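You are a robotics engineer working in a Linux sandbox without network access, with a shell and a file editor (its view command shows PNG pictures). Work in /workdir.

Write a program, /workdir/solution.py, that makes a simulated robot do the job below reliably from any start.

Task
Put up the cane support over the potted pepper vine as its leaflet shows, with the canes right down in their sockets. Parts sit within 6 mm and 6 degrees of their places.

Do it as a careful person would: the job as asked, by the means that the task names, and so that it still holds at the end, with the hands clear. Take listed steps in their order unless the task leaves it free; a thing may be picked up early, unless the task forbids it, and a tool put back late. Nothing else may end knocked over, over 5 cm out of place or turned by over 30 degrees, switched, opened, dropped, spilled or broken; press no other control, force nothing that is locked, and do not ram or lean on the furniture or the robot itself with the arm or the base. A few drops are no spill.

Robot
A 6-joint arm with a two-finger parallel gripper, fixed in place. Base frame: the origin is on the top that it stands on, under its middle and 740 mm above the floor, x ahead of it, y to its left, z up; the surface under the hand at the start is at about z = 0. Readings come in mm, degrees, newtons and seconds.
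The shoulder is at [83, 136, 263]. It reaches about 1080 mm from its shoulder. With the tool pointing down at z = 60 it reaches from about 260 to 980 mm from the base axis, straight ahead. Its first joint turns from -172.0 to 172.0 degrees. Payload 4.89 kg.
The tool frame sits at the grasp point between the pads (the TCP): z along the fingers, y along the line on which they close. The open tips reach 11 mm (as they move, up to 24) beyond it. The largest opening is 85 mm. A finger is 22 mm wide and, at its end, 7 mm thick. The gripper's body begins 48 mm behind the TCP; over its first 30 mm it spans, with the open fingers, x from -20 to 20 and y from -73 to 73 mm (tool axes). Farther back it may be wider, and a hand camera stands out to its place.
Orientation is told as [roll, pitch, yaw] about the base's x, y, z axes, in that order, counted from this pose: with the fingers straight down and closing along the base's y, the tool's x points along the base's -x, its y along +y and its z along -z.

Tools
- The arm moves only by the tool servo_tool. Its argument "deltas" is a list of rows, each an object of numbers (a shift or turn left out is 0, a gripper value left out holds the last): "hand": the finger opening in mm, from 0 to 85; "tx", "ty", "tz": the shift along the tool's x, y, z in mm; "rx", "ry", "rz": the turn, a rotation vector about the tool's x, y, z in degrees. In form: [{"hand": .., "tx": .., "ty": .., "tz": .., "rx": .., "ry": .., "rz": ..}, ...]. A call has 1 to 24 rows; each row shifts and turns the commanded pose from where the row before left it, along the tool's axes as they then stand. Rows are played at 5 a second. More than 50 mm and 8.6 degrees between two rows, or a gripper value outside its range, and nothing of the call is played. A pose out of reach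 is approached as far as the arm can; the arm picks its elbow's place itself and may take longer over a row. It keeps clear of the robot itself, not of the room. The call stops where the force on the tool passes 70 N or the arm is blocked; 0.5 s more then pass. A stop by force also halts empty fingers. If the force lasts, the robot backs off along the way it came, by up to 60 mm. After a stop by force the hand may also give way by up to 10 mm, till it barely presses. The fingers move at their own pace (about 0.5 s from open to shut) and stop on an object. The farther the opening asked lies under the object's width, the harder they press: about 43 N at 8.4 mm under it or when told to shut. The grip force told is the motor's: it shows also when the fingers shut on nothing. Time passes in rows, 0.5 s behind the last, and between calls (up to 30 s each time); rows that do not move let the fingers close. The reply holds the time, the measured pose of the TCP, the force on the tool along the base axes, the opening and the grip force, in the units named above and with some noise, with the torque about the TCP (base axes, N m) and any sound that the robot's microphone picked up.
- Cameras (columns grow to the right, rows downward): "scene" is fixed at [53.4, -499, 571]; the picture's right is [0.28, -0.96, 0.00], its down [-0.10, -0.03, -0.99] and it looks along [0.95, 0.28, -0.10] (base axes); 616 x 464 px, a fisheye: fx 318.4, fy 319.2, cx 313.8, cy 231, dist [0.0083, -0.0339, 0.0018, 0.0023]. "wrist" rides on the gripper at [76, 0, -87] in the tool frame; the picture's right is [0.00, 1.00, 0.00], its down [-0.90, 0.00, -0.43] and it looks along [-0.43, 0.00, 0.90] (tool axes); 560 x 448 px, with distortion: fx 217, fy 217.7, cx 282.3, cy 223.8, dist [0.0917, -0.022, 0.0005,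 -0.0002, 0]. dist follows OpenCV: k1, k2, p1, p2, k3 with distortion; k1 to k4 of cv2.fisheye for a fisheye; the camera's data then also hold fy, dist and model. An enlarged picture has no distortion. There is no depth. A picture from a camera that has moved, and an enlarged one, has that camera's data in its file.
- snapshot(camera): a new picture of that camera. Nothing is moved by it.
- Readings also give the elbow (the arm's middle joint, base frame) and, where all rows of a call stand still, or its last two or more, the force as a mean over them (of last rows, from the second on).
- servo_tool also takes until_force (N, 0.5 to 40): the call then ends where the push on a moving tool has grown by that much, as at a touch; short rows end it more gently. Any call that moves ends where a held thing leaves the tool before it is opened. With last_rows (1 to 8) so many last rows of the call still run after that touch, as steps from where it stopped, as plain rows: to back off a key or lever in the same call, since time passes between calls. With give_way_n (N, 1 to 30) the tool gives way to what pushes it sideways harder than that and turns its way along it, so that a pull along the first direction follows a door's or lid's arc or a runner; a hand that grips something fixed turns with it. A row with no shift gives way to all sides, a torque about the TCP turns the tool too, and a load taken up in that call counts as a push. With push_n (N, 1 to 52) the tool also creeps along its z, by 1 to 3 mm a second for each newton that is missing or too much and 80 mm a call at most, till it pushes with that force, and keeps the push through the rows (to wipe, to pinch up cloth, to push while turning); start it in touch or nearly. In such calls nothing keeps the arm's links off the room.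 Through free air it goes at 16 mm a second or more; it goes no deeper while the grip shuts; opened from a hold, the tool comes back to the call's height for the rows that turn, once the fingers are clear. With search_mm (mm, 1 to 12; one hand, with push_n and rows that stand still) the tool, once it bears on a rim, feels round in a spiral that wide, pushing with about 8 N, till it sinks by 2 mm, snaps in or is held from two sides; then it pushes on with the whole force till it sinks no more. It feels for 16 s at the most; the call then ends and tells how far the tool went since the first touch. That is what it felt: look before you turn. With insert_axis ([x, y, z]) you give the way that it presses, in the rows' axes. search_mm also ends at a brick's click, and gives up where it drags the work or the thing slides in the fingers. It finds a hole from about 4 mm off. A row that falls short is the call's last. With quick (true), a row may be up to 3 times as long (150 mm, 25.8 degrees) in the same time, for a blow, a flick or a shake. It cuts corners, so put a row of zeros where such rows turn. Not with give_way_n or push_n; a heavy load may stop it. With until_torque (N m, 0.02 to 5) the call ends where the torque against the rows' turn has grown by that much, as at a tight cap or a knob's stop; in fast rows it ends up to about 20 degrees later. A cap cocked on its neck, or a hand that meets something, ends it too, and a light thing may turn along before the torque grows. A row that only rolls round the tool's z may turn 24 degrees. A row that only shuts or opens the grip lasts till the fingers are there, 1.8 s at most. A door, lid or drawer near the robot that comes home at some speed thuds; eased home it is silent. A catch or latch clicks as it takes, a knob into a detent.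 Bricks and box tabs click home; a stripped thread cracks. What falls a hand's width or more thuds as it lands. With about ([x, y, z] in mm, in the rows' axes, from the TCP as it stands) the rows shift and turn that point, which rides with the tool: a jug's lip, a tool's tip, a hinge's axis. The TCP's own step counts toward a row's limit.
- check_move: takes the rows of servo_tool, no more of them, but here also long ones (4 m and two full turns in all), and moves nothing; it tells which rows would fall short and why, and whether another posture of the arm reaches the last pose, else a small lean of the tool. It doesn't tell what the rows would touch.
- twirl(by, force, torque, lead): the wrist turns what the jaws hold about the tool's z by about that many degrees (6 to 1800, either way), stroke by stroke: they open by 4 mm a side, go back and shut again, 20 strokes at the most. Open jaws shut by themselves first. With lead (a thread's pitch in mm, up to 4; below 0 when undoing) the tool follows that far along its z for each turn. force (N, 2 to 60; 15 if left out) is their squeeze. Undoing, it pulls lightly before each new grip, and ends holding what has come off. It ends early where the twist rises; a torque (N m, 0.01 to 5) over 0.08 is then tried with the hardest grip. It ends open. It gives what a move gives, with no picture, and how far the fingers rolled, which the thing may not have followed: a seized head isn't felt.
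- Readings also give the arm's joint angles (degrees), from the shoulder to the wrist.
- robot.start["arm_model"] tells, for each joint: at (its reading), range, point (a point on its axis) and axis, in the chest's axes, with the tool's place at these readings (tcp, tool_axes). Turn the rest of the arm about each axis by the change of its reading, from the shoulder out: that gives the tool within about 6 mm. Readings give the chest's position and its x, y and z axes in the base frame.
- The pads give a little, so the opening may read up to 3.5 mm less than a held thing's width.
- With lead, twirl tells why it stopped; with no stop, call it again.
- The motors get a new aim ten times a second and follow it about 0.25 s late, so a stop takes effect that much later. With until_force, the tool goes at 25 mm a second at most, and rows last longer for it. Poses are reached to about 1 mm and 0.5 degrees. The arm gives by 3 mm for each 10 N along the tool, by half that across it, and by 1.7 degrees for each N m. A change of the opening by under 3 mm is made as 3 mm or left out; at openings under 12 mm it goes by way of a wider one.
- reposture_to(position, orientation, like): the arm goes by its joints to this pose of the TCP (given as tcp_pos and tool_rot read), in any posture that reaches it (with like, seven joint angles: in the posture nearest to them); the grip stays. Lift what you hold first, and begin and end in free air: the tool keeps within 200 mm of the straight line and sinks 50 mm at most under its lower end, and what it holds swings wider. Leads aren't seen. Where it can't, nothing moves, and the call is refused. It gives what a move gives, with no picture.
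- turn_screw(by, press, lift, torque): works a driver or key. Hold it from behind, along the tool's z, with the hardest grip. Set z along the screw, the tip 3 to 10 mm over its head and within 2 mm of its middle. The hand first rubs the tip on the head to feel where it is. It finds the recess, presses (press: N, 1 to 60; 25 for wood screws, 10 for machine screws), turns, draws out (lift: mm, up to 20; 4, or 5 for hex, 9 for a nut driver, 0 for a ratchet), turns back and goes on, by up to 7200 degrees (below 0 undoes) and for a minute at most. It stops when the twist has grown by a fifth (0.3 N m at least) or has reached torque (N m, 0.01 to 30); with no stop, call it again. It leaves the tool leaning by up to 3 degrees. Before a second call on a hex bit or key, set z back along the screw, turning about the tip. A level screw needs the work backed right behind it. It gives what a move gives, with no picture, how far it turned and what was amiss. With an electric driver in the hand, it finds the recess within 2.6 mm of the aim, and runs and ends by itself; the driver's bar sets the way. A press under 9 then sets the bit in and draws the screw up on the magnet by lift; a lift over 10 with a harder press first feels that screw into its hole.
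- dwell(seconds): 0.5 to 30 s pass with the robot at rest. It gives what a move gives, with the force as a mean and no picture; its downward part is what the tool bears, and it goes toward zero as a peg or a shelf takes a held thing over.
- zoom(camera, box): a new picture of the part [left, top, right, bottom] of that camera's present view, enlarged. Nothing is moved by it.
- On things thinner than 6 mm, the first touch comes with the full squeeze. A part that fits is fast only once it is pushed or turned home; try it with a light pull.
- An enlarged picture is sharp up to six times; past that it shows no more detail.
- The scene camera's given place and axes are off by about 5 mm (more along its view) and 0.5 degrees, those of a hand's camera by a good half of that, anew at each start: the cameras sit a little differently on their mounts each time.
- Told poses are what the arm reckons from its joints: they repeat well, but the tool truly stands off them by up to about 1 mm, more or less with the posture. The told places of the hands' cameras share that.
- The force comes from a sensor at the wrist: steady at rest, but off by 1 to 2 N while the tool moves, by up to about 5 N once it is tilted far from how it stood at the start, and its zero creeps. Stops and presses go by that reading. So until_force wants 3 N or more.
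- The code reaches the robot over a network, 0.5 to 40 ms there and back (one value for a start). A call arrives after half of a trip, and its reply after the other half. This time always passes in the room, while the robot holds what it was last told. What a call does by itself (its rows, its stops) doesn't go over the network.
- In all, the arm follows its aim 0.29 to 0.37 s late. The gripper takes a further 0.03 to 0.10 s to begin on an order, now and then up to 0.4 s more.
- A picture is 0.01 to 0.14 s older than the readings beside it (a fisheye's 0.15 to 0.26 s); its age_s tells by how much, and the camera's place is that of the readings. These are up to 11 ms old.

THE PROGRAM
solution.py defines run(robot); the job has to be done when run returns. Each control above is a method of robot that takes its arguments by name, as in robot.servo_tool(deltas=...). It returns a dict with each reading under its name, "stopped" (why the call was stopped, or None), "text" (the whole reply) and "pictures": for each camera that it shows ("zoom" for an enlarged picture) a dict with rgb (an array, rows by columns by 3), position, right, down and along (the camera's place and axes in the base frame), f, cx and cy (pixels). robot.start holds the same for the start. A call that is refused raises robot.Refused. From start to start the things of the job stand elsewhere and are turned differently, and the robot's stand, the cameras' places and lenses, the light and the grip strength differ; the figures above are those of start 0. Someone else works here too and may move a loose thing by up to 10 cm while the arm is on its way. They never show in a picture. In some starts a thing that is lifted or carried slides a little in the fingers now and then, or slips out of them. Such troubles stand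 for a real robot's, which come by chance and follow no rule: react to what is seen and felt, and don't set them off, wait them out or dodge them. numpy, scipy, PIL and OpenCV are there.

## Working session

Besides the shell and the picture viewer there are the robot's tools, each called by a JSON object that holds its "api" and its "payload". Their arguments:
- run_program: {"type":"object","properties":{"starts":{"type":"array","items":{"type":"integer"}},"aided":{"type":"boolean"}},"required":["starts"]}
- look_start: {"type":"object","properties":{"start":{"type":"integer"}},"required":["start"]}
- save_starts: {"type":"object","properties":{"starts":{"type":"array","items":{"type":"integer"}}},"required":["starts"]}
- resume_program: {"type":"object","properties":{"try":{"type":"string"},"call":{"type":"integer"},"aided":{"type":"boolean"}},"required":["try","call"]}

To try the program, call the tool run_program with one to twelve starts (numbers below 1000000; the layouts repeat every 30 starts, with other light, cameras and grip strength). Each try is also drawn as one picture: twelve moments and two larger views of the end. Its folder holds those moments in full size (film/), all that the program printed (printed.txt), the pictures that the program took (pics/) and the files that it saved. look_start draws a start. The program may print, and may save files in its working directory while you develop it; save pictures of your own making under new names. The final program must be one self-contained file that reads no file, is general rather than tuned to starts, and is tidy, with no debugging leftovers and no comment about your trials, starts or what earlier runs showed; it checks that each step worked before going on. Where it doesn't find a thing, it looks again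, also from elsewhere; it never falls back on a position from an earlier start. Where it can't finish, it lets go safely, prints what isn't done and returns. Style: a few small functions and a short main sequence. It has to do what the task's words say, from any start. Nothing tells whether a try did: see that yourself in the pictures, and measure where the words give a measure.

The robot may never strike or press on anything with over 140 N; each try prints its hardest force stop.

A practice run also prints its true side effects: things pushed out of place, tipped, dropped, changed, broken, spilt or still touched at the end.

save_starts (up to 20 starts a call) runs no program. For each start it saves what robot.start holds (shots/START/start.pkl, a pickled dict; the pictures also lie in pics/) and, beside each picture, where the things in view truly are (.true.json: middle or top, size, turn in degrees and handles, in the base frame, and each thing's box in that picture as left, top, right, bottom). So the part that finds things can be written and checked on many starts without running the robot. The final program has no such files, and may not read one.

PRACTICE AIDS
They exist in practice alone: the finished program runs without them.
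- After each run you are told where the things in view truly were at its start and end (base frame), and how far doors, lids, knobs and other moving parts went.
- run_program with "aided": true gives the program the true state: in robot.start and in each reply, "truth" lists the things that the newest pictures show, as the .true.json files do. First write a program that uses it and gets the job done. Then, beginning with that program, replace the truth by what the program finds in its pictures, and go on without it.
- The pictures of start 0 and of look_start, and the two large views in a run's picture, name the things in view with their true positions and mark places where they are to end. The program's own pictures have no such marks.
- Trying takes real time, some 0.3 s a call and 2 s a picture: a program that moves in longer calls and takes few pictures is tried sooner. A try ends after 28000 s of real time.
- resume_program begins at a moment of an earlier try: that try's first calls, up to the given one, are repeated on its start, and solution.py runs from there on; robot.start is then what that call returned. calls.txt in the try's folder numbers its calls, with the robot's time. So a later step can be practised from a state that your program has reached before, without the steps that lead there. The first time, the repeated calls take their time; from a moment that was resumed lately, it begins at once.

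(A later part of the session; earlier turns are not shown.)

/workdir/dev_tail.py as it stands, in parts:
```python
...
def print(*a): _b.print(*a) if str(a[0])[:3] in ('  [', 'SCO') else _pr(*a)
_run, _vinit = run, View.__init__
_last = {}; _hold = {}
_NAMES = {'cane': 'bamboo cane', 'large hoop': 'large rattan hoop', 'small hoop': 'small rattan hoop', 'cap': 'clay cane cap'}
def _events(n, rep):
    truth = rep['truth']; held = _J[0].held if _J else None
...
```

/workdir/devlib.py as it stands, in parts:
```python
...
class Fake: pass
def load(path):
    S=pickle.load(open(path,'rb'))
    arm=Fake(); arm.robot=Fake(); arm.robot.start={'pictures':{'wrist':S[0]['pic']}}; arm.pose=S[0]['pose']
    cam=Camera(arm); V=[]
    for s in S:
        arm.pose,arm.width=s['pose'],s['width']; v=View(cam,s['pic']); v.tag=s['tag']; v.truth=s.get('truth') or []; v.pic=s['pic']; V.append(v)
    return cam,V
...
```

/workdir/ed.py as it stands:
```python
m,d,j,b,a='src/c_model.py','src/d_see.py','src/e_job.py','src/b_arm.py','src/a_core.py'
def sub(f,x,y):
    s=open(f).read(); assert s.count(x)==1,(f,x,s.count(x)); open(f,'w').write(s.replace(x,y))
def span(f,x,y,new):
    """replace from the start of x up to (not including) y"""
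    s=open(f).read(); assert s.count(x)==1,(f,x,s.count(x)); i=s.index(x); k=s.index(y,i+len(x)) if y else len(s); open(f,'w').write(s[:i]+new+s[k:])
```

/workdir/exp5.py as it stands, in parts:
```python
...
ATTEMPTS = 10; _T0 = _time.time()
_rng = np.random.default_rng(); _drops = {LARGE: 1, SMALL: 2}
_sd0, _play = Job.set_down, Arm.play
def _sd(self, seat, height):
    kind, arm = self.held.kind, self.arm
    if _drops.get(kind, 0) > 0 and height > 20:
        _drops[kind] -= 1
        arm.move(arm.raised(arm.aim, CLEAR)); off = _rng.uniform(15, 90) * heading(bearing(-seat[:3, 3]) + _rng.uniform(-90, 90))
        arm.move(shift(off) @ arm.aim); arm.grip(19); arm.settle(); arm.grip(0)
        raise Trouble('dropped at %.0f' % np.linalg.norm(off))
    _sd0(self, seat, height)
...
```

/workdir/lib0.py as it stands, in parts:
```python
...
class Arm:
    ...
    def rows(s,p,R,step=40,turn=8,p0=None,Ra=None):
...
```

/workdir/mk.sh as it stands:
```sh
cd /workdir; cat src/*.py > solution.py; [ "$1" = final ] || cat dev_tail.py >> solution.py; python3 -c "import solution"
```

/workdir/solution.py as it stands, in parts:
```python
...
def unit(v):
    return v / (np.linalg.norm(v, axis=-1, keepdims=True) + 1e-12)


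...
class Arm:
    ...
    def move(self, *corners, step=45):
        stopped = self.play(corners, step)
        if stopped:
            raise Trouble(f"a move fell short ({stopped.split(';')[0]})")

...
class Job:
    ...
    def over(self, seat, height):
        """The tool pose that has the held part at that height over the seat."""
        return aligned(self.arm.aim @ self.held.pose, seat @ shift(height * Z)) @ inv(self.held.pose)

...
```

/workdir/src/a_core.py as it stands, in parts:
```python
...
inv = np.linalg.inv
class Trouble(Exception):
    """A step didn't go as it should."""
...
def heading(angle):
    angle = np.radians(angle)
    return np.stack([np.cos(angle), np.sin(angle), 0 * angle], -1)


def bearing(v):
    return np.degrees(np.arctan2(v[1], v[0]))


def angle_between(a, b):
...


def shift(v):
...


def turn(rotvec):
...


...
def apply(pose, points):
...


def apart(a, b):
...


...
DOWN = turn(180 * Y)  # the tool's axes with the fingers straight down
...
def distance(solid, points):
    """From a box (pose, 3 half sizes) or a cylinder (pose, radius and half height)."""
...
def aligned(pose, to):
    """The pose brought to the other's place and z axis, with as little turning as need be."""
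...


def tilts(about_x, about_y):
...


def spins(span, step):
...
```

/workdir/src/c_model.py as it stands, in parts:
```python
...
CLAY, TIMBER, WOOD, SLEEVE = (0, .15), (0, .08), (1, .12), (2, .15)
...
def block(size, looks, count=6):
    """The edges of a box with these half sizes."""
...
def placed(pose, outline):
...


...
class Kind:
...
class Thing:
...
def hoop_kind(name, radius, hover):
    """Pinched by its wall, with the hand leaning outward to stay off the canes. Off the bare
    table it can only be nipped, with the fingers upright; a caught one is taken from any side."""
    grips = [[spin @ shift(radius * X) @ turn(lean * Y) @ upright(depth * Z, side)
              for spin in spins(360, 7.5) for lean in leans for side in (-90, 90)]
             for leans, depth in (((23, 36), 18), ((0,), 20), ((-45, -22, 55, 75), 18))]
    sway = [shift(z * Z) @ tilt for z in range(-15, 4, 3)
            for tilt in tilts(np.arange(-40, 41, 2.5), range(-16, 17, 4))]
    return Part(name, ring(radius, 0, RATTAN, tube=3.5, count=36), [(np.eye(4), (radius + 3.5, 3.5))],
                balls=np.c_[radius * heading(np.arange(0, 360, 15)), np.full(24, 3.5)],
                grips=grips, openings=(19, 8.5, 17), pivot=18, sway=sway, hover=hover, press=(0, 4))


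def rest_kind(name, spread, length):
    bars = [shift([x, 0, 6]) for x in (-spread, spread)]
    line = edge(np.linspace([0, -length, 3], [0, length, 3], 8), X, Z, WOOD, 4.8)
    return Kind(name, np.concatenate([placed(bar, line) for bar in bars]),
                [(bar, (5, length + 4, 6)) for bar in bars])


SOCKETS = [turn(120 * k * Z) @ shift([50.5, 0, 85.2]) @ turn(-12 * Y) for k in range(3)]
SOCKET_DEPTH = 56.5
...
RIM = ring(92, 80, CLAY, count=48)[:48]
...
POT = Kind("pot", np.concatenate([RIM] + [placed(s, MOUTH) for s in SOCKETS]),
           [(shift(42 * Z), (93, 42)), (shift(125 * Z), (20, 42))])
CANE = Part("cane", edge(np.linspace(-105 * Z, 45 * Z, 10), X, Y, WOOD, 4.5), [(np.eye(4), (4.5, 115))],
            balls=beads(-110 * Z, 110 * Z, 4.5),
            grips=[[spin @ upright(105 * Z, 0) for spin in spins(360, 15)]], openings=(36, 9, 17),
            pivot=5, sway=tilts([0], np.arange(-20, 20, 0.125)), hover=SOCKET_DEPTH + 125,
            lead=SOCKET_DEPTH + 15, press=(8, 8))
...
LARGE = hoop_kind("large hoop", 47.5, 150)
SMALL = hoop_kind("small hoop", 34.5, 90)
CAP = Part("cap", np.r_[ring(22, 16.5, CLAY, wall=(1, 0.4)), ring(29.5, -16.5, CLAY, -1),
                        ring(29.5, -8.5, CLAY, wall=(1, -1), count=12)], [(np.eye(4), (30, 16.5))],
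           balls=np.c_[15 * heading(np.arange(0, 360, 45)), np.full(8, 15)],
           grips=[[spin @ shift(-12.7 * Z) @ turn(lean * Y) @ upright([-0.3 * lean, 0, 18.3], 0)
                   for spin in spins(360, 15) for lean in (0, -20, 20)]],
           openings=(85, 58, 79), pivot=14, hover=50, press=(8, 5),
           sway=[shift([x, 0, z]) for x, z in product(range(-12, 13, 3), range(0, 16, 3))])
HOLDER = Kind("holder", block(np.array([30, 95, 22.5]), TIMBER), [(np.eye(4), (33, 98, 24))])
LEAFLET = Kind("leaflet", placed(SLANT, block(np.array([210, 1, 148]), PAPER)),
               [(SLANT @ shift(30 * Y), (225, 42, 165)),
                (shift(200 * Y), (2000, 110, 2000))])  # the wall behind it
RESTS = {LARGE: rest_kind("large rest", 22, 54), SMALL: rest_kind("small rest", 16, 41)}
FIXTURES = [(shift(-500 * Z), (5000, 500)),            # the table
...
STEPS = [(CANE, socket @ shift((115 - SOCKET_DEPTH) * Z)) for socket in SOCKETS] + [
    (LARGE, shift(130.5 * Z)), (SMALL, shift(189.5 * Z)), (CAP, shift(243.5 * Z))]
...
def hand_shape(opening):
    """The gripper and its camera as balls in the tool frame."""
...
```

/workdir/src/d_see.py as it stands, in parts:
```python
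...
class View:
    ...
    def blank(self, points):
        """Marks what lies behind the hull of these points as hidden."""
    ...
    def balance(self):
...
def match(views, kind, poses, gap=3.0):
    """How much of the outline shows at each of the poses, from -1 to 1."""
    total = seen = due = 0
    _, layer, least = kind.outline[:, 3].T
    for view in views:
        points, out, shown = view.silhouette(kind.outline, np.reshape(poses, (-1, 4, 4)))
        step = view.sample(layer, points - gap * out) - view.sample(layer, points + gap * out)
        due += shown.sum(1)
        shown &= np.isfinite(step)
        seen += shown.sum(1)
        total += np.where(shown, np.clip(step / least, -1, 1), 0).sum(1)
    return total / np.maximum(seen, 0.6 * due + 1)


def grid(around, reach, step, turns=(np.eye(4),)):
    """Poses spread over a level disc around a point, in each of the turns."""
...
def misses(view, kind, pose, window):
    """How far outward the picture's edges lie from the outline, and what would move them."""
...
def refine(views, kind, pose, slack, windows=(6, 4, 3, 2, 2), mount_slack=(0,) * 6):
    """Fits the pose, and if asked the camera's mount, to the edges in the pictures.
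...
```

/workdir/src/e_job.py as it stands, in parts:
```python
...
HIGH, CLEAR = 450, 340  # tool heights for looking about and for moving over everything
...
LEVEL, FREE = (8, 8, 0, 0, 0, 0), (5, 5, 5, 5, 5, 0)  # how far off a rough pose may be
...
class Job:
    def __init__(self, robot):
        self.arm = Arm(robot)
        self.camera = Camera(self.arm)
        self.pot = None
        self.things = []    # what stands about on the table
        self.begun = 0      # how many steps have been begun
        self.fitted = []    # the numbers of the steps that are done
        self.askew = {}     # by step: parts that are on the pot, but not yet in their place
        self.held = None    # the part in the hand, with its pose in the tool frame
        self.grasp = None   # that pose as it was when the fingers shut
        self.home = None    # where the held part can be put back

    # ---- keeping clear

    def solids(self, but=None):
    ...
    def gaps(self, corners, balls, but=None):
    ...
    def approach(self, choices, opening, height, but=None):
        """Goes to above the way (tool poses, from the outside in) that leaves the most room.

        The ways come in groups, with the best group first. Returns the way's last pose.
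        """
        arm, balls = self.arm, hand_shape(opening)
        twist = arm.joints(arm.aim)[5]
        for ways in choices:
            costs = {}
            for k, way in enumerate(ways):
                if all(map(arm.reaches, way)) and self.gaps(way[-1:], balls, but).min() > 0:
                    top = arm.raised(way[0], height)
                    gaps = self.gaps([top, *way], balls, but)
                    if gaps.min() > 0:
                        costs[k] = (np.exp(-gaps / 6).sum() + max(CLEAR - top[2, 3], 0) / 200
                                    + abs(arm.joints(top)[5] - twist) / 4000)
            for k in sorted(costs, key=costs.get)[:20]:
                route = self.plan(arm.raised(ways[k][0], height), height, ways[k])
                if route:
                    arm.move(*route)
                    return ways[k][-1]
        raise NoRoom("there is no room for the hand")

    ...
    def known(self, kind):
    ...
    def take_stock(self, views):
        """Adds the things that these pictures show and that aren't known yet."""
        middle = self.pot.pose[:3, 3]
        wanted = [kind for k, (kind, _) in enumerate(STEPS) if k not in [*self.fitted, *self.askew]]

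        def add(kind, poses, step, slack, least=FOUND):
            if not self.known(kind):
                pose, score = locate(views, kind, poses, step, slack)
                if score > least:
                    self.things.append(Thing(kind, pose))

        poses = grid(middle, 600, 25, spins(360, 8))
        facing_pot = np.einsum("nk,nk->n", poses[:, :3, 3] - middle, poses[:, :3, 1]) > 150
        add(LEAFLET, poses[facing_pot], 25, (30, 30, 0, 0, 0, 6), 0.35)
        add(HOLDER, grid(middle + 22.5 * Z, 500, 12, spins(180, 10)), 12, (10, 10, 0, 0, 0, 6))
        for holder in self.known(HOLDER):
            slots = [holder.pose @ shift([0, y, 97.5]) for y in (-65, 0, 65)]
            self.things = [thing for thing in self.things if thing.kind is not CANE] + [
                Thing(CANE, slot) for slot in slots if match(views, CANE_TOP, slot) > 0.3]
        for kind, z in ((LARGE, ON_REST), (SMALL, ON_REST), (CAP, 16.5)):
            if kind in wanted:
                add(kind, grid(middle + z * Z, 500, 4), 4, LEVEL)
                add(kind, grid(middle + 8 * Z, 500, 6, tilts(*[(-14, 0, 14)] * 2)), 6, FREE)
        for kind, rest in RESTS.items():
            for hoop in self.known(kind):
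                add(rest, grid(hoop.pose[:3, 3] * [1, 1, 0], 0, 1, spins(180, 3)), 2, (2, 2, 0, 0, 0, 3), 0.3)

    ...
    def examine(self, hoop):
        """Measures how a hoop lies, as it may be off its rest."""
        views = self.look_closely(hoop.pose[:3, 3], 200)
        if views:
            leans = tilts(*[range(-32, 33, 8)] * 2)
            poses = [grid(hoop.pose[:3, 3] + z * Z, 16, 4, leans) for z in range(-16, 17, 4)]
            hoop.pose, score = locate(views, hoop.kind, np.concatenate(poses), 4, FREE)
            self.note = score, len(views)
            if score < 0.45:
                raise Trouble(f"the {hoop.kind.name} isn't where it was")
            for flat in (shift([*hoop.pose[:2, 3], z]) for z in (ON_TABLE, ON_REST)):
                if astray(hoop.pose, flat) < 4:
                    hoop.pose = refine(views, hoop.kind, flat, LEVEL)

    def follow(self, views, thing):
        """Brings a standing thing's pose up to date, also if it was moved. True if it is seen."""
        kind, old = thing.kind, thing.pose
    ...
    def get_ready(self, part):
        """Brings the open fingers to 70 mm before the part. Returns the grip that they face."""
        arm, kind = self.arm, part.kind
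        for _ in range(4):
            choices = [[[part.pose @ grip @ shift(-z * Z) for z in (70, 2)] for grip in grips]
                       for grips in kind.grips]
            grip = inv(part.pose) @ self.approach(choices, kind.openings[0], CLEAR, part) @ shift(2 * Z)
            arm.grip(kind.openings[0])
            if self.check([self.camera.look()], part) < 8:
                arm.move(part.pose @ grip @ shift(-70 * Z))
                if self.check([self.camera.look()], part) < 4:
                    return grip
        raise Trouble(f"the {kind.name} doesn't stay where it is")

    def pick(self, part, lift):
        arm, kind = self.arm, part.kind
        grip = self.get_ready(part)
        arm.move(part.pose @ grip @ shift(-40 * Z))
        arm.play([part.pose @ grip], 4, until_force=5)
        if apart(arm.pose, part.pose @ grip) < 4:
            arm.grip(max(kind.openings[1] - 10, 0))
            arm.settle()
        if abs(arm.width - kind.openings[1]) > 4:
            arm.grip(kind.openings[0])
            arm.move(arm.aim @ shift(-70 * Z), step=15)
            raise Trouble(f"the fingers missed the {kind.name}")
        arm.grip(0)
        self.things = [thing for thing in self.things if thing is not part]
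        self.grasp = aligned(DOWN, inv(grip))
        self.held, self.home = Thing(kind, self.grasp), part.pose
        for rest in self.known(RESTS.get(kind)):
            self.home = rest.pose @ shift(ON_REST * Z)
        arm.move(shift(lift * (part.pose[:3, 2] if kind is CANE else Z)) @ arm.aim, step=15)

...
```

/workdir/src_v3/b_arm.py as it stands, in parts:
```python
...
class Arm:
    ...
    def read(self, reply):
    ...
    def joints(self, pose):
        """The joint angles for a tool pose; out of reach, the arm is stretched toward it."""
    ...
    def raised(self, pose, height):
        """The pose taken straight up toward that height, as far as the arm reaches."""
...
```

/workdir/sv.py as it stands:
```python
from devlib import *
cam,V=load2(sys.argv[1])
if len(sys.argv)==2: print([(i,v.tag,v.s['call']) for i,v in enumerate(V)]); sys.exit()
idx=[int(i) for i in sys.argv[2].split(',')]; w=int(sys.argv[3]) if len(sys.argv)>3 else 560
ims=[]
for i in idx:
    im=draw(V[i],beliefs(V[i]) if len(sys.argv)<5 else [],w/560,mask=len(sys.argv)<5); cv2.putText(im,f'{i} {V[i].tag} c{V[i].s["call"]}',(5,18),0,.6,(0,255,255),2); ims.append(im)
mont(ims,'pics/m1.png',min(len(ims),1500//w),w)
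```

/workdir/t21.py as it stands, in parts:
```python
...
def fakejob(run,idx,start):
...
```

```bash
cd /workdir && cat > e7.py <<'E'
from ed import *
span(m,"def rest_kind","SOCKETS = ",'''def rest_kind(name, spread, length):
    bars, size = [shift([x, 0, 6]) for x in (-spread, spread)], np.array([4.5, length, 6])
    return Kind(name, np.concatenate([placed(bar, block(size, WOOD)) for bar in bars]),
                [(bar, size + [1, 1, 0]) for bar in bars])


''')
sub(m,'rest_kind("large rest", 22, 54), SMALL: rest_kind("small rest", 16, 41)','rest_kind("large rest", 22, 58), SMALL: rest_kind("small rest", 16, 45)')
sub(m,"((0,), 20)","((0,), 21)")
sub(j,'''            choices = [[[part.pose @ grip @ shift(-z * Z) for z in (70, 2)] for grip in grips]
                       for grips in kind.grips]
            grip = inv(part.pose) @ self.approach(choices, kind.openings[0], CLEAR, part) @ shift(2 * Z)
''','''            choices = [[[part.pose @ grip @ shift(-70 * Z), part.pose @ grip] for grip in grips]
                       for grips in kind.grips]
            grip = inv(part.pose) @ self.approach(choices, kind.openings[0], CLEAR, part)
''')
sub(j,'''                        costs[k] = (np.exp(-gaps / 6).sum() + max(CLEAR - top[2, 3], 0) / 200
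                                    + abs(arm.joints(top)[5] - twist) / 4000)
''','''                        costs[k] = (sum(np.exp(-gaps / 6) + 2 * np.exp(-gaps / 2))
                                    + sum(apart(way[-1], miss) < 12 for miss in self.misses)
                                    + max(CLEAR - top[2, 3], 0) / 200
                                    + abs(arm.joints(top)[5] - twist) / 4000)
''')
sub(j,'''            raise Trouble(f"the fingers missed the {kind.name}")
''','''            self.misses.append(part.pose @ grip)
            raise Trouble(f"the fingers missed the {kind.name}")
''')
sub(j,'''can be put back
''','''can be put back
        self.misses = []    # tool poses at which the fingers got nothing
''')
sub(j,'''                    hoop.pose = refine(views, hoop.kind, flat, LEVEL)
''','''                    hoop.pose = refine(views, hoop.kind, flat, LEVEL)
            for rest in self.known(RESTS[hoop.kind]):
                rest.pose = refine(views, rest.kind, rest.pose, (5, 5, 0, 0, 0, 4))
''')
E
python e7.py; sh mk.sh; python - <<'E'
import pickle,glob
S=pickle.load(open('/workdir/runs/050_start225/shots.pkl','rb'))
print({t['name']:t['size'] for s in S for t in s['truth'] or []})
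E
```

```text
{'pepper vine pot': [184.0, 181.0, 167.0], 'bamboo cane': [9.0, 9.0, 230.0], 'large rattan hoop': [102.0, 102.0, 7.0], 'small rattan hoop': [76.0, 76.0, 7.0], 'clay cane cap': [59.0, 58.0, 33.0], 'small hoop rest': [41.0, 90.0, 12.0], 'large hoop rest': [53.0, 116.0, 12.0], 'cane holder': [60.0, 190.0, 45.0], 'pepper vine support leaflet': [420.0, 193.0, 265.0]}
```

{"api": "run_program", "payload": {"starts": [223,231,232,233,234,235,236,237,238,239], "aided": true}}

```text
start 223: the program ran to its end; ended at 685 s after 455 calls; force stops 0; side effects: none; picture: runs/051_start223/film.png
truly, at the start (base frame, mm): pepper vine pot middle [461.0, -271.0, 84.0], turned -175.0 degrees; bamboo cane middle [746.0, -320.0, 120.0], turned 173.0 degrees; bamboo cane middle [738.0, -384.0, 120.0], turned 173.0 degrees; bamboo cane middle [730.0, -449.0, 120.0], turned 173.0 degrees; large rattan hoop middle [248.0, -248.0, 16.0], turned -172.0 degrees; small rattan hoop middle [630.0, -348.0, 16.0], turned 170.0 degrees; clay cane cap middle [550.0, -511.0, 17.0], turned 177.0 degrees; large hoop rest middle [248.0, -248.0, 6.0], turned -172.0 degrees
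truly, at the end (base frame, mm): pepper vine pot middle [514.0, -230.0, 84.0], turned -174.0 degrees; bamboo cane middle [544.0, -208.0, 142.0], turned -25.0 degrees; bamboo cane middle [480.0, -215.0, 142.0], turned 79.0 degrees; bamboo cane middle [518.0, -266.0, 142.0], turned 89.0 degrees; large rattan hoop middle [514.0, -230.0, 130.0], turned 158.0 degrees; small rattan hoop middle [514.0, -230.0, 189.0], turned -40.0 degrees; clay cane cap middle [514.0, -231.0, 244.0], turned -167.0 degrees
  [19] EVENT pepper vine pot [ 461. -271.   84.] -> [ 514. -230.   84.] yaw -175.0 -174.0 tilt 0
  [29] Trouble: the pictures of the pot don't agree.
  [267] INHAND small hoop [  1. -32.  32.] -> [-47. 296.  97.] z 39.0 tilt 88 w 0.0
  [267] STOP stopped in row 4: the held thing left the tool; the commanded pose is  [591.8, -362.6, 244.4] 0.0
  [267] Trouble: a move fell short (stopped in row 4: the held thing left the tool).
  [268] INHAND small hoop [-47. 296.  97.] -> [-141.  466.   60.] z 6.0 tilt 4 w 0.0
  [305] EXAM z 4.0 tilt 0 rough [ 7.  2. 12.] err [-0.6  0.3 -0.5] 0.0 match 1.00 views 2
  [330] Trouble: there is no room for the hand.
  [455] The cane support is up.
SCORE 6 ['large  r0 z130 t2', 'small  r0 z189 t1']

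start 231: the program ran to its end; ended at 432 s after 304 calls; force stops 0; side effects: none; picture: runs/051_start231/film.png
truly, at the start (base frame, mm): pepper vine pot middle [324.0, -482.0, 84.0], turned -93.0 degrees; bamboo cane middle [322.0, -162.0, 120.0], turned -91.0 degrees; bamboo cane middle [387.0, -163.0, 120.0], turned -91.0 degrees; bamboo cane middle [452.0, -165.0, 120.0], turned -91.0 degrees; large rattan hoop middle [306.0, -667.0, 16.0], turned -93.0 degrees; small rattan hoop middle [543.0, -443.0, 16.0], turned -113.0 degrees; clay cane cap middle [156.0, -362.0, 17.0], turned 162.0 degrees; large hoop rest middle [306.0, -667.0, 6.0], turned -93.0 degrees
truly, at the end (base frame, mm): pepper vine pot middle [324.0, -482.0, 84.0], turned -93.0 degrees; bamboo cane middle [308.0, -449.0, 142.0], turned -161.0 degrees; bamboo cane middle [304.0, -513.0, 142.0], turned 172.0 degrees; bamboo cane middle [361.0, -484.0, 142.0], turned -93.0 degrees; large rattan hoop middle [324.0, -482.0, 131.0], turned -59.0 degrees; small rattan hoop middle [324.0, -482.0, 189.0], turned -140.0 degrees; clay cane cap middle [325.0, -483.0, 244.0], turned 178.0 degrees
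  [304] The cane support is up.
SCORE 6 ['large  r0 z131 t1', 'small  r0 z189 t1']

start 232: the program ran to its end; ended at 463 s after 316 calls; force stops 0; side effects: none; picture: runs/051_start232/film.png
truly, at the start (base frame, mm): pepper vine pot middle [368.0, -337.0, 84.0], turned -175.0 degrees; bamboo cane middle [583.0, -144.0, 120.0], turned -128.0 degrees; bamboo cane middle [635.0, -184.0, 120.0], turned -128.0 degrees; bamboo cane middle [686.0, -224.0, 120.0], turned -128.0 degrees; large rattan hoop middle [184.0, -396.0, 16.0], turned 175.0 degrees; small rattan hoop middle [577.0, -413.0, 16.0], turned -157.0 degrees; clay cane cap middle [688.0, -338.0, 17.0], turned 104.0 degrees; large hoop rest middle [184.0, -396.0, 6.0], turned 175.0 degrees; small hoop rest middle [577.0, -413.0, 6.0], turned -157.0 degrees; pepper vine support leaflet middle [63.0, -576.0, 133.0], turned 178.0 degrees
truly, at the end (base frame, mm): pepper vine pot middle [368.0, -337.0, 84.0], turned -175.0 degrees; bamboo cane middle [398.0, -316.0, 142.0], turned 1.0 degrees; bamboo cane middle [335.0, -321.0, 142.0], turned 117.0 degrees; bamboo cane middle [371.0, -374.0, 142.0], turned 129.0 degrees; large rattan hoop middle [368.0, -337.0, 130.0], turned -172.0 degrees; small rattan hoop middle [368.0, -337.0, 188.0], turned -177.0 degrees; clay cane cap middle [367.0, -338.0, 244.0], turned 79.0 degrees
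  [316] The cane support is up.
SCORE 6 ['large  r0 z130 t1', 'small  r0 z188 t0']

start 233: the program ran to its end; ended at 465 s after 319 calls; force stops 0; side effects: none; picture: runs/051_start233/film.png
truly, at the start (base frame, mm): pepper vine pot middle [373.0, -192.0, 84.0], turned -177.0 degrees; bamboo cane middle [664.0, -205.0, 120.0], turned -145.0 degrees; bamboo cane middle [702.0, -258.0, 120.0], turned -145.0 degrees; bamboo cane middle [739.0, -311.0, 120.0], turned -145.0 degrees; large rattan hoop middle [200.0, -252.0, 16.0], turned -178.0 degrees; small rattan hoop middle [540.0, -380.0, 16.0], turned 178.0 degrees; clay cane cap middle [542.0, -62.0, 17.0], turned 97.0 degrees; pepper vine support leaflet middle [126.0, -475.0, 133.0], turned 179.0 degrees
truly, at the end (base frame, mm): pepper vine pot middle [373.0, -192.0, 84.0], turned -177.0 degrees; bamboo cane middle [404.0, -172.0, 142.0], turned -2.0 degrees; bamboo cane middle [340.0, -175.0, 142.0], turned 101.0 degrees; bamboo cane middle [376.0, -229.0, 142.0], turned 125.0 degrees; large rattan hoop middle [374.0, -192.0, 132.0], turned -165.0 degrees; small rattan hoop middle [373.0, -192.0, 190.0], turned -163.0 degrees; clay cane cap middle [373.0, -192.0, 244.0], turned 94.0 degrees
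  [319] The cane support is up.
SCORE 6 ['large  r1 z132 t4', 'small  r0 z190 t1']

start 234: the program ran to its end; ended at 445 s after 304 calls; force stops 0; side effects: none; picture: runs/051_start234/film.png
truly, at the start (base frame, mm): pepper vine pot middle [337.0, -482.0, 84.0], turned -100.0 degrees; bamboo cane middle [289.0, -224.0, 120.0], turned -90.0 degrees; bamboo cane middle [354.0, -224.0, 120.0], turned -90.0 degrees; bamboo cane middle [419.0, -224.0, 120.0], turned -90.0 degrees; large rattan hoop middle [354.0, -690.0, 16.0], turned -117.0 degrees; small rattan hoop middle [387.0, -310.0, 16.0], turned -90.0 degrees; clay cane cap middle [504.0, -423.0, 17.0], turned 16.0 degrees; large hoop rest middle [354.0, -690.0, 6.0], turned -117.0 degrees
truly, at the end (base frame, mm): pepper vine pot middle [337.0, -482.0, 84.0], turned -100.0 degrees; bamboo cane middle [313.0, -510.0, 142.0], turned -166.0 degrees; bamboo cane middle [325.0, -447.0, 142.0], turned -153.0 degrees; bamboo cane middle [373.0, -488.0, 142.0], turned -99.0 degrees; large rattan hoop middle [337.0, -482.0, 131.0], turned -60.0 degrees; small rattan hoop middle [337.0, -482.0, 189.0], turned -101.0 degrees; clay cane cap middle [336.0, -483.0, 244.0], turned -3.0 degrees
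  [304] The cane support is up.
SCORE 6 ['large  r0 z131 t2', 'small  r0 z189 t1']

start 235: the program ran to its end; ended at 819 s after 534 calls; force stops 0; side effects: none; picture: runs/051_start235/film.png
truly, at the start (base frame, mm): pepper vine pot middle [416.0, -361.0, 84.0], turned 180.0 degrees; bamboo cane middle [690.0, -315.0, 120.0], turned 173.0 degrees; bamboo cane middle [682.0, -379.0, 120.0], turned 173.0 degrees; bamboo cane middle [674.0, -444.0, 120.0], turned 173.0 degrees; large rattan hoop middle [228.0, -289.0, 16.0], turned -156.0 degrees; small rattan hoop middle [575.0, -477.0, 16.0], turned -178.0 degrees; clay cane cap middle [470.0, -524.0, 17.0], turned -142.0 degrees; small hoop rest middle [575.0, -477.0, 6.0], turned -178.0 degrees; pepper vine support leaflet middle [163.0, -585.0, 133.0], turned -179.0 degrees; large hoop rest middle [228.0, -289.0, 6.0], turned -156.0 degrees; cane holder middle [683.0, -379.0, 23.0], turned 173.0 degrees
truly, at the end (base frame, mm): pepper vine pot middle [459.0, -391.0, 84.0], turned 179.0 degrees; bamboo cane middle [458.0, -428.0, 142.0], turned 72.0 degrees; bamboo cane middle [428.0, -372.0, 142.0], turned 68.0 degrees; bamboo cane middle [491.0, -373.0, 142.0], turned -23.0 degrees; large rattan hoop middle [459.0, -392.0, 130.0], turned 147.0 degrees; small rattan hoop middle [459.0, -391.0, 189.0], turned 133.0 degrees; clay cane cap middle [460.0, -393.0, 244.0], turned -140.0 degrees; cane holder middle [683.0, -379.0, 23.0], turned 173.0 degrees
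  [19] EVENT pepper vine pot [ 416. -361.   84.] -> [ 448. -383.   84.] yaw 180.0 179.0 tilt 0
  [20] EVENT pepper vine pot [ 448. -383.   84.] -> [ 459. -391.   84.] yaw 179.0 179.0 tilt 0
  [29] Trouble: the pictures of the pot don't agree.
  [272] INHAND small hoop [ 0. 32. 31.] -> [ 1. 13. 64.] z 38.0 tilt 27 w 9.2
  [274] INHAND small hoop [ 1. 13. 64.] -> [  6. -38.  84.] z 10.0 tilt 10 w 0.0
  [274] STOP stopped in row 1: the held thing left the tool; the commanded pose is  [608.4, -501.4, 102.4] 0.0
  [274] Trouble: a move fell short (stopped in row 1: the held thing left the tool).
  [310] EXAM z 10.0 tilt 10 rough [-3. -1.  6.] err [0.6 0.6 0.6] -0.7 match 1.00 views 2
  [334] Trouble: there is no room for the hand.
  [411] Trouble: there is no room for the hand.
  [438] Trouble: there is no room for the hand.
  [465] REVIEW 3 err [ 1.  1. -0.] tilt 2.0 true 0 z 130.0 match 0.70
  [465] Trouble: there is no room for the hand.
  [534] The cane support is up.
SCORE 6 ['large  r1 z130 t0', 'small  r0 z189 t0']

start 236: the program ran to its end; ended at 455 s after 312 calls; force stops 0; side effects: none; picture: runs/051_start236/film.png
truly, at the start (base frame, mm): pepper vine pot middle [416.0, -360.0, 84.0], turned 178.0 degrees; bamboo cane middle [677.0, -318.0, 120.0], turned -150.0 degrees; bamboo cane middle [710.0, -374.0, 120.0], turned -150.0 degrees; bamboo cane middle [742.0, -430.0, 120.0], turned -150.0 degrees; large rattan hoop middle [235.0, -269.0, 16.0], turned 164.0 degrees; small rattan hoop middle [460.0, -545.0, 16.0], turned 156.0 degrees; clay cane cap middle [610.0, -212.0, 17.0], turned 159.0 degrees; pepper vine support leaflet middle [126.0, -573.0, 133.0], turned 179.0 degrees; large hoop rest middle [235.0, -269.0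, 6.0], turned 164.0 degrees; small hoop rest middle [460.0, -545.0, 6.0], turned 156.0 degrees
truly, at the end (base frame, mm): pepper vine pot middle [416.0, -360.0, 84.0], turned 178.0 degrees; bamboo cane middle [448.0, -342.0, 142.0], turned -2.0 degrees; bamboo cane middle [414.0, -397.0, 142.0], turned 118.0 degrees; large rattan hoop middle [416.0, -360.0, 131.0], turned -123.0 degrees; small rattan hoop middle [416.0, -360.0, 190.0], turned 131.0 degrees; clay cane cap middle [417.0, -361.0, 244.0], turned 132.0 degrees
  [161] CHECK  no clear posture reaches the last pose from here; it does with the tool turned by [-14.0, 2.0, -4.0] degrees about the base axes)
  [162] CHECK  no clear posture reaches the last pose from here; it does with the tool turned by [-14.0, 2.0, -4.0] degrees about the base axes)
  [312] The cane support is up.
SCORE 6 ['large  r0 z131 t2', 'small  r0 z190 t0']

start 237: the program ran to its end; ended at 469 s after 318 calls; force stops 0; side effects: none; picture: runs/051_start237/film.png
truly, at the start (base frame, mm): pepper vine pot middle [475.0, -241.0, 84.0], turned 176.0 degrees; bamboo cane middle [755.0, -171.0, 120.0], turned -174.0 degrees; bamboo cane middle [762.0, -235.0, 120.0], turned -174.0 degrees; bamboo cane middle [768.0, -300.0, 120.0], turned -174.0 degrees; large rattan hoop middle [276.0, -270.0, 16.0], turned -173.0 degrees; small rattan hoop middle [639.0, -304.0, 16.0], turned -167.0 degrees; clay cane cap middle [630.0, -83.0, 17.0], turned -21.0 degrees; pepper vine support leaflet middle [200.0, -487.0, 133.0], turned 180.0 degrees; large hoop rest middle [276.0, -270.0, 6.0], turned -173.0 degrees
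truly, at the end (base frame, mm): pepper vine pot middle [475.0, -241.0, 84.0], turned 176.0 degrees; bamboo cane middle [445.0, -220.0, 142.0], turned 64.0 degrees; bamboo cane middle [508.0, -225.0, 142.0], turned -49.0 degrees; bamboo cane middle [472.0, -278.0, 142.0], turned 100.0 degrees; large rattan hoop middle [475.0, -241.0, 130.0], turned -50.0 degrees; small rattan hoop middle [475.0, -241.0, 188.0], turned -73.0 degrees; clay cane cap middle [476.0, -241.0, 244.0], turned -45.0 degrees
  [318] The cane support is up.
SCORE 6 ['large  r0 z130 t3', 'small  r0 z188 t1']

start 238: the program ran to its end; ended at 488 s after 337 calls; force stops 0; side effects: none; picture: runs/051_start238/film.png
truly, at the start (base frame, mm): pepper vine pot middle [420.0, -352.0, 84.0], turned -169.0 degrees; bamboo cane middle [706.0, -163.0, 120.0], turned 166.0 degrees; bamboo cane middle [690.0, -226.0, 120.0], turned 166.0 degrees; bamboo cane middle [674.0, -289.0, 120.0], turned 166.0 degrees; large rattan hoop middle [228.0, -281.0, 16.0], turned -173.0 degrees; small rattan hoop middle [601.0, -431.0, 16.0], turned -180.0 degrees; clay cane cap middle [698.0, -455.0, 17.0], turned 40.0 degrees; cane holder middle [690.0, -226.0, 23.0], turned 166.0 degrees; small hoop rest middle [601.0, -431.0, 6.0], turned -180.0 degrees
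truly, at the end (base frame, mm): pepper vine pot middle [465.0, -386.0, 84.0], turned -170.0 degrees; bamboo cane middle [472.0, -422.0, 142.0], turned 69.0 degrees; bamboo cane middle [430.0, -374.0, 142.0], turned 64.0 degrees; bamboo cane middle [493.0, -362.0, 142.0], turned -22.0 degrees; large rattan hoop middle [465.0, -386.0, 130.0], turned 160.0 degrees; small rattan hoop middle [465.0, -386.0, 188.0], turned 129.0 degrees; clay cane cap middle [466.0, -385.0, 244.0], turned 45.0 degrees
  [19] EVENT pepper vine pot [ 420. -352.   84.] -> [ 465. -386.   84.] yaw -169.0 -170.0 tilt 0
  [29] Trouble: the pictures of the pot don't agree.
  [337] The cane support is up.
SCORE 6 ['large  r0 z130 t1', 'small  r0 z188 t2']

start 239: the program ran to its end; ended at 464 s after 315 calls; force stops 0; side effects: none; picture: runs/051_start239/film.png
truly, at the start (base frame, mm): pepper vine pot middle [469.0, -266.0, 84.0], turned 175.0 degrees; bamboo cane middle [762.0, -188.0, 120.0], turned -150.0 degrees; bamboo cane middle [795.0, -244.0, 120.0], turned -150.0 degrees; bamboo cane middle [827.0, -300.0, 120.0], turned -150.0 degrees; large rattan hoop middle [266.0, -316.0, 16.0], turned -149.0 degrees; small rattan hoop middle [554.0, -440.0, 16.0], turned 178.0 degrees; clay cane cap middle [585.0, -55.0, 17.0], turned 48.0 degrees; cane holder middle [795.0, -244.0, 23.0], turned -150.0 degrees
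truly, at the end (base frame, mm): pepper vine pot middle [469.0, -266.0, 84.0], turned 175.0 degrees; bamboo cane middle [502.0, -251.0, 142.0], turned -32.0 degrees; bamboo cane middle [439.0, -245.0, 142.0], turned 80.0 degrees; bamboo cane middle [466.0, -303.0, 142.0], turned 101.0 degrees; large rattan hoop middle [469.0, -266.0, 130.0], turned -155.0 degrees; small rattan hoop middle [469.0, -267.0, 188.0], turned 141.0 degrees; clay cane cap middle [469.0, -266.0, 244.0], turned 13.0 degrees
  [287] INHAND cap [ 0. -0.  6.] -> [ 1.  0. 12.] z 287.0 tilt 1 w 54.0
  [315] The cane support is up.
SCORE 6 ['large  r0 z130 t2', 'small  r1 z188 t1']
```

```bash
cd /workdir && cat > t23.py <<'E'
from t21 import *
S=pickle.load(open('runs/051_start235/shots.pkl','rb'))
for call in (411,500):
  idx=[i for i,s in enumerate(S) if s['call']>call][0]
  job=fakejob('051_start235',idx,235); job.fitted=[0,1,2,3,4]
  print(S[idx]['tag'],[(t.kind.name,t.pose[:3,3].round()) for t in job.things])
  if not job.known(CAP): continue
  part=job.known(CAP)[0]; arm=job.arm; balls=hand_shape(85)
  names=['table','plinth','mast']+[t.kind.name for t in job.things if t is not part for _ in t.kind.solids]+['cane']*3+['L','S','self']; rows=[]
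  for g in CAP.grips[0]:
    way=[part.pose@g@shift(-z*Z) for z in (70,0)]
    if not all(map(arm.reaches,way)): continue
    top=arm.raised(way[0],CLEAR); gp=job.gaps([top,*way],balls,part); k=np.argsort(gp)[:3]
    rows.append((gp.min(),'x az %.0f lean %.0f'%(bearing(way[1][:3,0]),angle_between(way[1][:3,2],-Z)),[(names[i],float(round(gp[i],1))) for i in k], top[2,3].round()))
  for r in sorted(rows,key=lambda r:-r[0])[:6]: print(*r[1:])
E
python t23.py; python sv.py 051_start235 | tr ')' '\n' | grep -E "get_ready" | tail -3
```

```text
look_round [('pot', array([ 460., -391.,    0.])), ('leaflet', array([ 156., -584.,    0.])), ('large rest', array([ 230., -289.,    0.])), ('small rest', array([ 576., -476.,    0.])), ('holder', array([ 683., -385.,   22.])), ('cap', array([ 466., -520.,   17.]))]
x az -103 lean 15 [('leaflet', -3.5), ('table', 2.9), ('plinth', 10.9)] 340.0
x az -89 lean 11 [('leaflet', -7.5), ('table', 5.6), ('plinth', 10.9)] 340.0
x az 63 lean 19 [('leaflet', -8.3), ('L', -8.1), ('cane', 0.7)] 339.0
x az 119 lean 5 [('cane', -8.5), ('L', -1.0), ('pot', 5.8)] 340.0
x az 105 lean 7 [('L', -9.5), ('leaflet', -0.0), ('cane', 1.2)] 340.0
x az 77 lean 15 [('L', -13.7), ('cane', -7.4), ('leaflet', -3.5)] 340.0
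carry [('pot', array([ 462., -393.,    0.])), ('leaflet', array([ 156., -584.,    0.])), ('large rest', array([ 230., -289.,    0.])), ('small rest', array([ 576., -476.,    0.])), ('holder', array([ 686., -384.,   22.]))]
, (72, 'get_ready', 378
, (96, 'get_ready', 497
, (97, 'get_ready', 500
```

```bash
cd /workdir && cat > e8.py <<'E'
from ed import *
sub(j,'''                add(kind, grid(middle + 8 * Z, 500, 6, tilts(*[(-14, 0, 14)] * 2)), 6, FREE)
''','''            if kind in wanted and kind in RESTS:
                add(kind, grid(middle + 8 * Z, 500, 6, tilts(*[(-14, 0, 14)] * 2)), 6, FREE)
''')
sub(j,'''        poses = grid(middle, 600, 25, spins(360, 8))
''','''        for view in views:
            view.blank(apply(self.pot.pose, RIM[:, 0] * [1.03, 1.03, 1]))
            view.balance()
        poses = grid(middle, 600, 25, spins(360, 8))
''')
sub(m,'''                   for spin in spins(360, 15) for lean in (0, -20, 20)]],
''','''                   for spin in spins(360, step) for lean in leans]
                  for step, leans in ((15, (0, -20, 20)), (7.5, range(-28, 29, 7)))],
''')
E
python e8.py; cat > t24.py <<'E'
from t17 import *
import json
from multiprocessing import Pool
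def layout(n):
    T={}
    for f in glob.glob(f'shots/{n}/pics/*.true.json'):
        d=json.load(open(f)); d=d if isinstance(d,list) else d.get('things',d)
        for t in d: T[(t['name'],tuple(t['centre']))]=t
    return list(T.values())
def P(t,z=None):
    c=np.array(t['centre'],float)
    if z is not None: c[2]=z
    return shift(c)@turn(t['yaw']*Z)
class Stop(Exception): pass
def one(a):
    n,seed=a; rng=np.random.default_rng(seed*100+n); T=layout(n)
    rob=Fake(); rob.start=pickle.load(open(f'shots/{n}/start.pkl','rb')); rob.check_move=lambda **k:{}; job=Job(rob); arm=job.arm
    K={'pepper vine pot':(POT,0),'large rattan hoop':(LARGE,15.5),'small rattan hoop':(SMALL,15.5),'clay cane cap':(CAP,16.5),'cane holder':(HOLDER,22.5),'pepper vine support leaflet':(LEAFLET,0),'large hoop rest':(RESTS[LARGE],0),'small hoop rest':(RESTS[SMALL],0),'bamboo cane':(CANE,120)}
    th=[Thing(K[t['name']][0],P(t,K[t['name']][1])) for t in T if t['name'] in K]; job.things=th
    if len(th)<11: return (n,'incomplete',len(th))
    job.pot=job.known(POT)[0]; mv=job.pot if seed%2 else job.known(CAP)[0]; R=93 if mv is job.pot else 30; old=mv.pose
    for _ in range(200):
        d=rng.uniform(50,70 if mv is job.pot else 100)*heading(rng.uniform(0,360)); mv.pose=shift(d)@old
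        pts=mv.pose[:3,3]*[1,1,0]+np.array([[0,0,10],[0,0,30]])
        if min(distance(s,pts).min() for s in job.solids(mv)[1:])>R+6: break
    else: return None
    def mvv(*c,**k): arm.aim=arm.pose=c[-1]
    arm.move=mvv; out=[]
    for step,(kind,_) in enumerate(STEPS):
        part=min(job.known(kind),key=lambda p:apart(p.pose,job.pot.pose)); job.held=None; arm.width=85
        try:
            w='pick'; tool=job.approach([[[part.pose@g@shift(-70*Z),part.pose@g] for g in gs] for gs in kind.grips],kind.openings[0],CLEAR,part)
            grip=inv(part.pose)@tool; gi=[i for i,gs in enumerate(kind.grips) for g in gs if np.allclose(g,grip,atol=1e-4)][0]
            if gi: out.append((step,'group',gi))
            job.things=[t for t in job.things if t is not part]; job.held=Thing(kind,aligned(DOWN,inv(grip))); arm.width=kind.openings[1]; arm.aim=shift(60*Z)@tool
            seat=job.seat(step); tools=[seat@s@inv(job.held.pose) for s in spins(360,5)]
            if kind is CANE: tools=[t for t in tools if angle_between(t[:3,0],seat[:3,0])<28]
            w='carry'; job.approach([[[shift(kind.hover*seat[:3,2])@t,t,t@shift(-50*Z),t] for t in tools]],kind.openings[2],CLEAR+165*(kind is CANE))
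        except NoRoom: out.append((step,w)); job.things=[t for t in job.things if t is not part]
        job.fitted.append(step)
    return (n,seed,mv.kind.name,d[:2].round(),out) if out else None
if __name__=='__main__':
    t0=time.time(); R=Pool(2).map(one,[(n,s) for n in range(30) for s in range(int(sys.argv[1]),int(sys.argv[2]))])
    for r in R:
        if r: print(*r)
    print(len(R),time.time()-t0)
E
OMP_NUM_THREADS=1 python t24.py 0 6
```

```text
0 incomplete 7
0 incomplete 7
0 incomplete 7
0 incomplete 7
0 incomplete 7
0 incomplete 7
1 incomplete 8
1 incomplete 8
1 incomplete 8
1 incomplete 8
1 incomplete 8
1 incomplete 8
2 incomplete 9
2 incomplete 9
2 incomplete 9
2 incomplete 9
2 incomplete 9
2 incomplete 9
3 incomplete 10
3 incomplete 10
3 incomplete 10
3 incomplete 10
3 incomplete 10
3 incomplete 10
4 incomplete 10
4 incomplete 10
4 incomplete 10
4 incomplete 10
4 incomplete 10
4 incomplete 10
5 incomplete 10
5 incomplete 10
5 incomplete 10
5 incomplete 10
5 incomplete 10
5 incomplete 10
6 incomplete 8
6 incomplete 8
6 incomplete 8
6 incomplete 8
6 incomplete 8
6 incomplete 8
7 incomplete 9
7 incomplete 9
7 incomplete 9
7 incomplete 9
7 incomplete 9
7 incomplete 9
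8 incomplete 9
8 incomplete 9
8 incomplete 9
8 incomplete 9
8 incomplete 9
8 incomplete 9
9 incomplete 7
9 incomplete 7
9 incomplete 7
9 incomplete 7
9 incomplete 7
9 incomplete 7
10 incomplete 9
10 incomplete 9
10 incomplete 9
10 incomplete 9
10 incomplete 9
10 incomplete 9
11 incomplete 7
11 incomplete 7
11 incomplete 7
11 incomplete 7
11 incomplete 7
11 incomplete 7
12 incomplete 9
12 incomplete 9
12 incomplete 9
12 incomplete 9
12 incomplete 9
12 incomplete 9
13 incomplete 7
13 incomplete 7
13 incomplete 7
13 incomplete 7
13 incomplete 7
13 incomplete 7
14 incomplete 10
14 incomplete 10
14 incomplete 10
14 incomplete 10
14 incomplete 10
14 incomplete 10
15 incomplete 9
15 incomplete 9
15 incomplete 9
15 incomplete 9
15 incomplete 9
15 incomplete 9
16 incomplete 9
16 incomplete 9
16 incomplete 9
16 incomplete 9
16 incomplete 9
16 incomplete 9
18 incomplete 9
18 incomplete 9
18 incomplete 9
18 incomplete 9
18 incomplete 9
18 incomplete 9
19 incomplete 8
19 incomplete 8
19 incomplete 8
19 incomplete 8
19 incomplete 8
19 incomplete 8
20 incomplete 10
20 incomplete 10
20 incomplete 10
20 incomplete 10
20 incomplete 10
20 incomplete 10
21 incomplete 7
21 incomplete 7
21 incomplete 7
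21 incomplete 7
21 incomplete 7
21 incomplete 7
22 incomplete 9
22 incomplete 9
22 incomplete 9
22 incomplete 9
22 incomplete 9
22 incomplete 9
23 incomplete 9
23 incomplete 9
23 incomplete 9
23 incomplete 9
23 incomplete 9
23 incomplete 9
24 incomplete 9
24 incomplete 9
24 incomplete 9
24 incomplete 9
24 incomplete 9
24 incomplete 9
25 incomplete 10
25 incomplete 10
25 incomplete 10
25 incomplete 10
25 incomplete 10
25 incomplete 10
26 incomplete 7
26 incomplete 7
26 incomplete 7
26 incomplete 7
26 incomplete 7
26 incomplete 7
28 incomplete 8
28 incomplete 8
28 incomplete 8
28 incomplete 8
28 incomplete 8
28 incomplete 8
180 76.80505108833313
```

```bash
cd /workdir && cat > t25.py <<'E'
import pickle,glob,re,numpy as np
out={}
for r in sorted(glob.glob('runs/03[89]*')+glob.glob('runs/04[5689]*')+glob.glob('runs/05*')):
    n=int(r.split('start')[1])%30
    S=pickle.load(open(r+'/shots.pkl','rb')); s=[s for s in S if s['tag']=='get_ready']
    if not s: continue
    th=s[0]['things']; p0=[t for s2 in S[:2] for t in s2['truth'] or [] if t['name']=='pepper vine pot']
    if len(th)==11:
        if p0: th[0][1][:2,3]=p0[0]['centre'][:2]
        out[n]=th
    else: print(r,[k for k,_ in th])
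pickle.dump(out,open('layouts.pkl','wb')); print(sorted(out))
E
python t25.py; python - <<'E'
import re
s=open('/workdir/t24.py').read()
s=s.replace("T=layout(n)","T=pickle.load(open('layouts.pkl','rb'))[n]").replace("th=[Thing(K[t['name']][0],P(t,K[t['name']][1])) for t in T if t['name'] in K]","th=[Thing(KINDS[k],p) for k,p in T]")
open('/workdir/t24.py','w').write(s)
E
OMP_NUM_THREADS=1 timeout 570 python t24.py 0 2
```

```text
[0, 1, 2, 3, 4, 5, 6, 7, 8, 9, 10, 11, 12, 13, 14, 15, 16, 17, 18, 19, 20, 21, 22, 23, 24, 25, 26, 27, 28, 29]
23 0 cap [-53. -66.] [(5, 'group', 1)]
25 0 cap [18. 47.] [(5, 'group', 1)]
60 169.6765022277832
```

```bash
cd /workdir && python - <<'E'
s=open('/workdir/exp5.py').read()
s=s.replace("arm.move(arm.raised(arm.aim, CLEAR)); off = _rng.uniform(15, 90) * heading(bearing(-seat[:3, 3]) + _rng.uniform(-90, 90))\n        arm.move(shift(off) @ arm.aim);","off = (kind.solids[0][1][0] - 3.5 + _rng.uniform(-8, 8)) * unit((arm.aim[:3, 3] - seat[:3, 3]) * [1, 1, 0])\n        arm.move(shift(off) @ self.over(seat, 272 - seat[2, 3]));")
s=s.replace("SMALL: 2}","SMALL: 1}")
open('/workdir/exp6.py','w').write(s)
E
sh mk.sh; cat exp6.py >> solution.py; tail -22 solution.py | head -12
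```

```text
# drop the hoops over the pot, off its middle
import time as _time
ATTEMPTS = 10; _T0 = _time.time()
_rng = np.random.default_rng(); _drops = {LARGE: 1, SMALL: 1}
_sd0, _play = Job.set_down, Arm.play
def _sd(self, seat, height):
    kind, arm = self.held.kind, self.arm
    if _drops.get(kind, 0) > 0 and height > 20:
        _drops[kind] -= 1
        off = (kind.solids[0][1][0] - 3.5 + _rng.uniform(-8, 8)) * unit((arm.aim[:3, 3] - seat[:3, 3]) * [1, 1, 0])
        arm.move(shift(off) @ self.over(seat, 272 - seat[2, 3])); arm.grip(19); arm.settle(); arm.grip(0)
        raise Trouble('dropped at %.0f' % np.linalg.norm(off))
```

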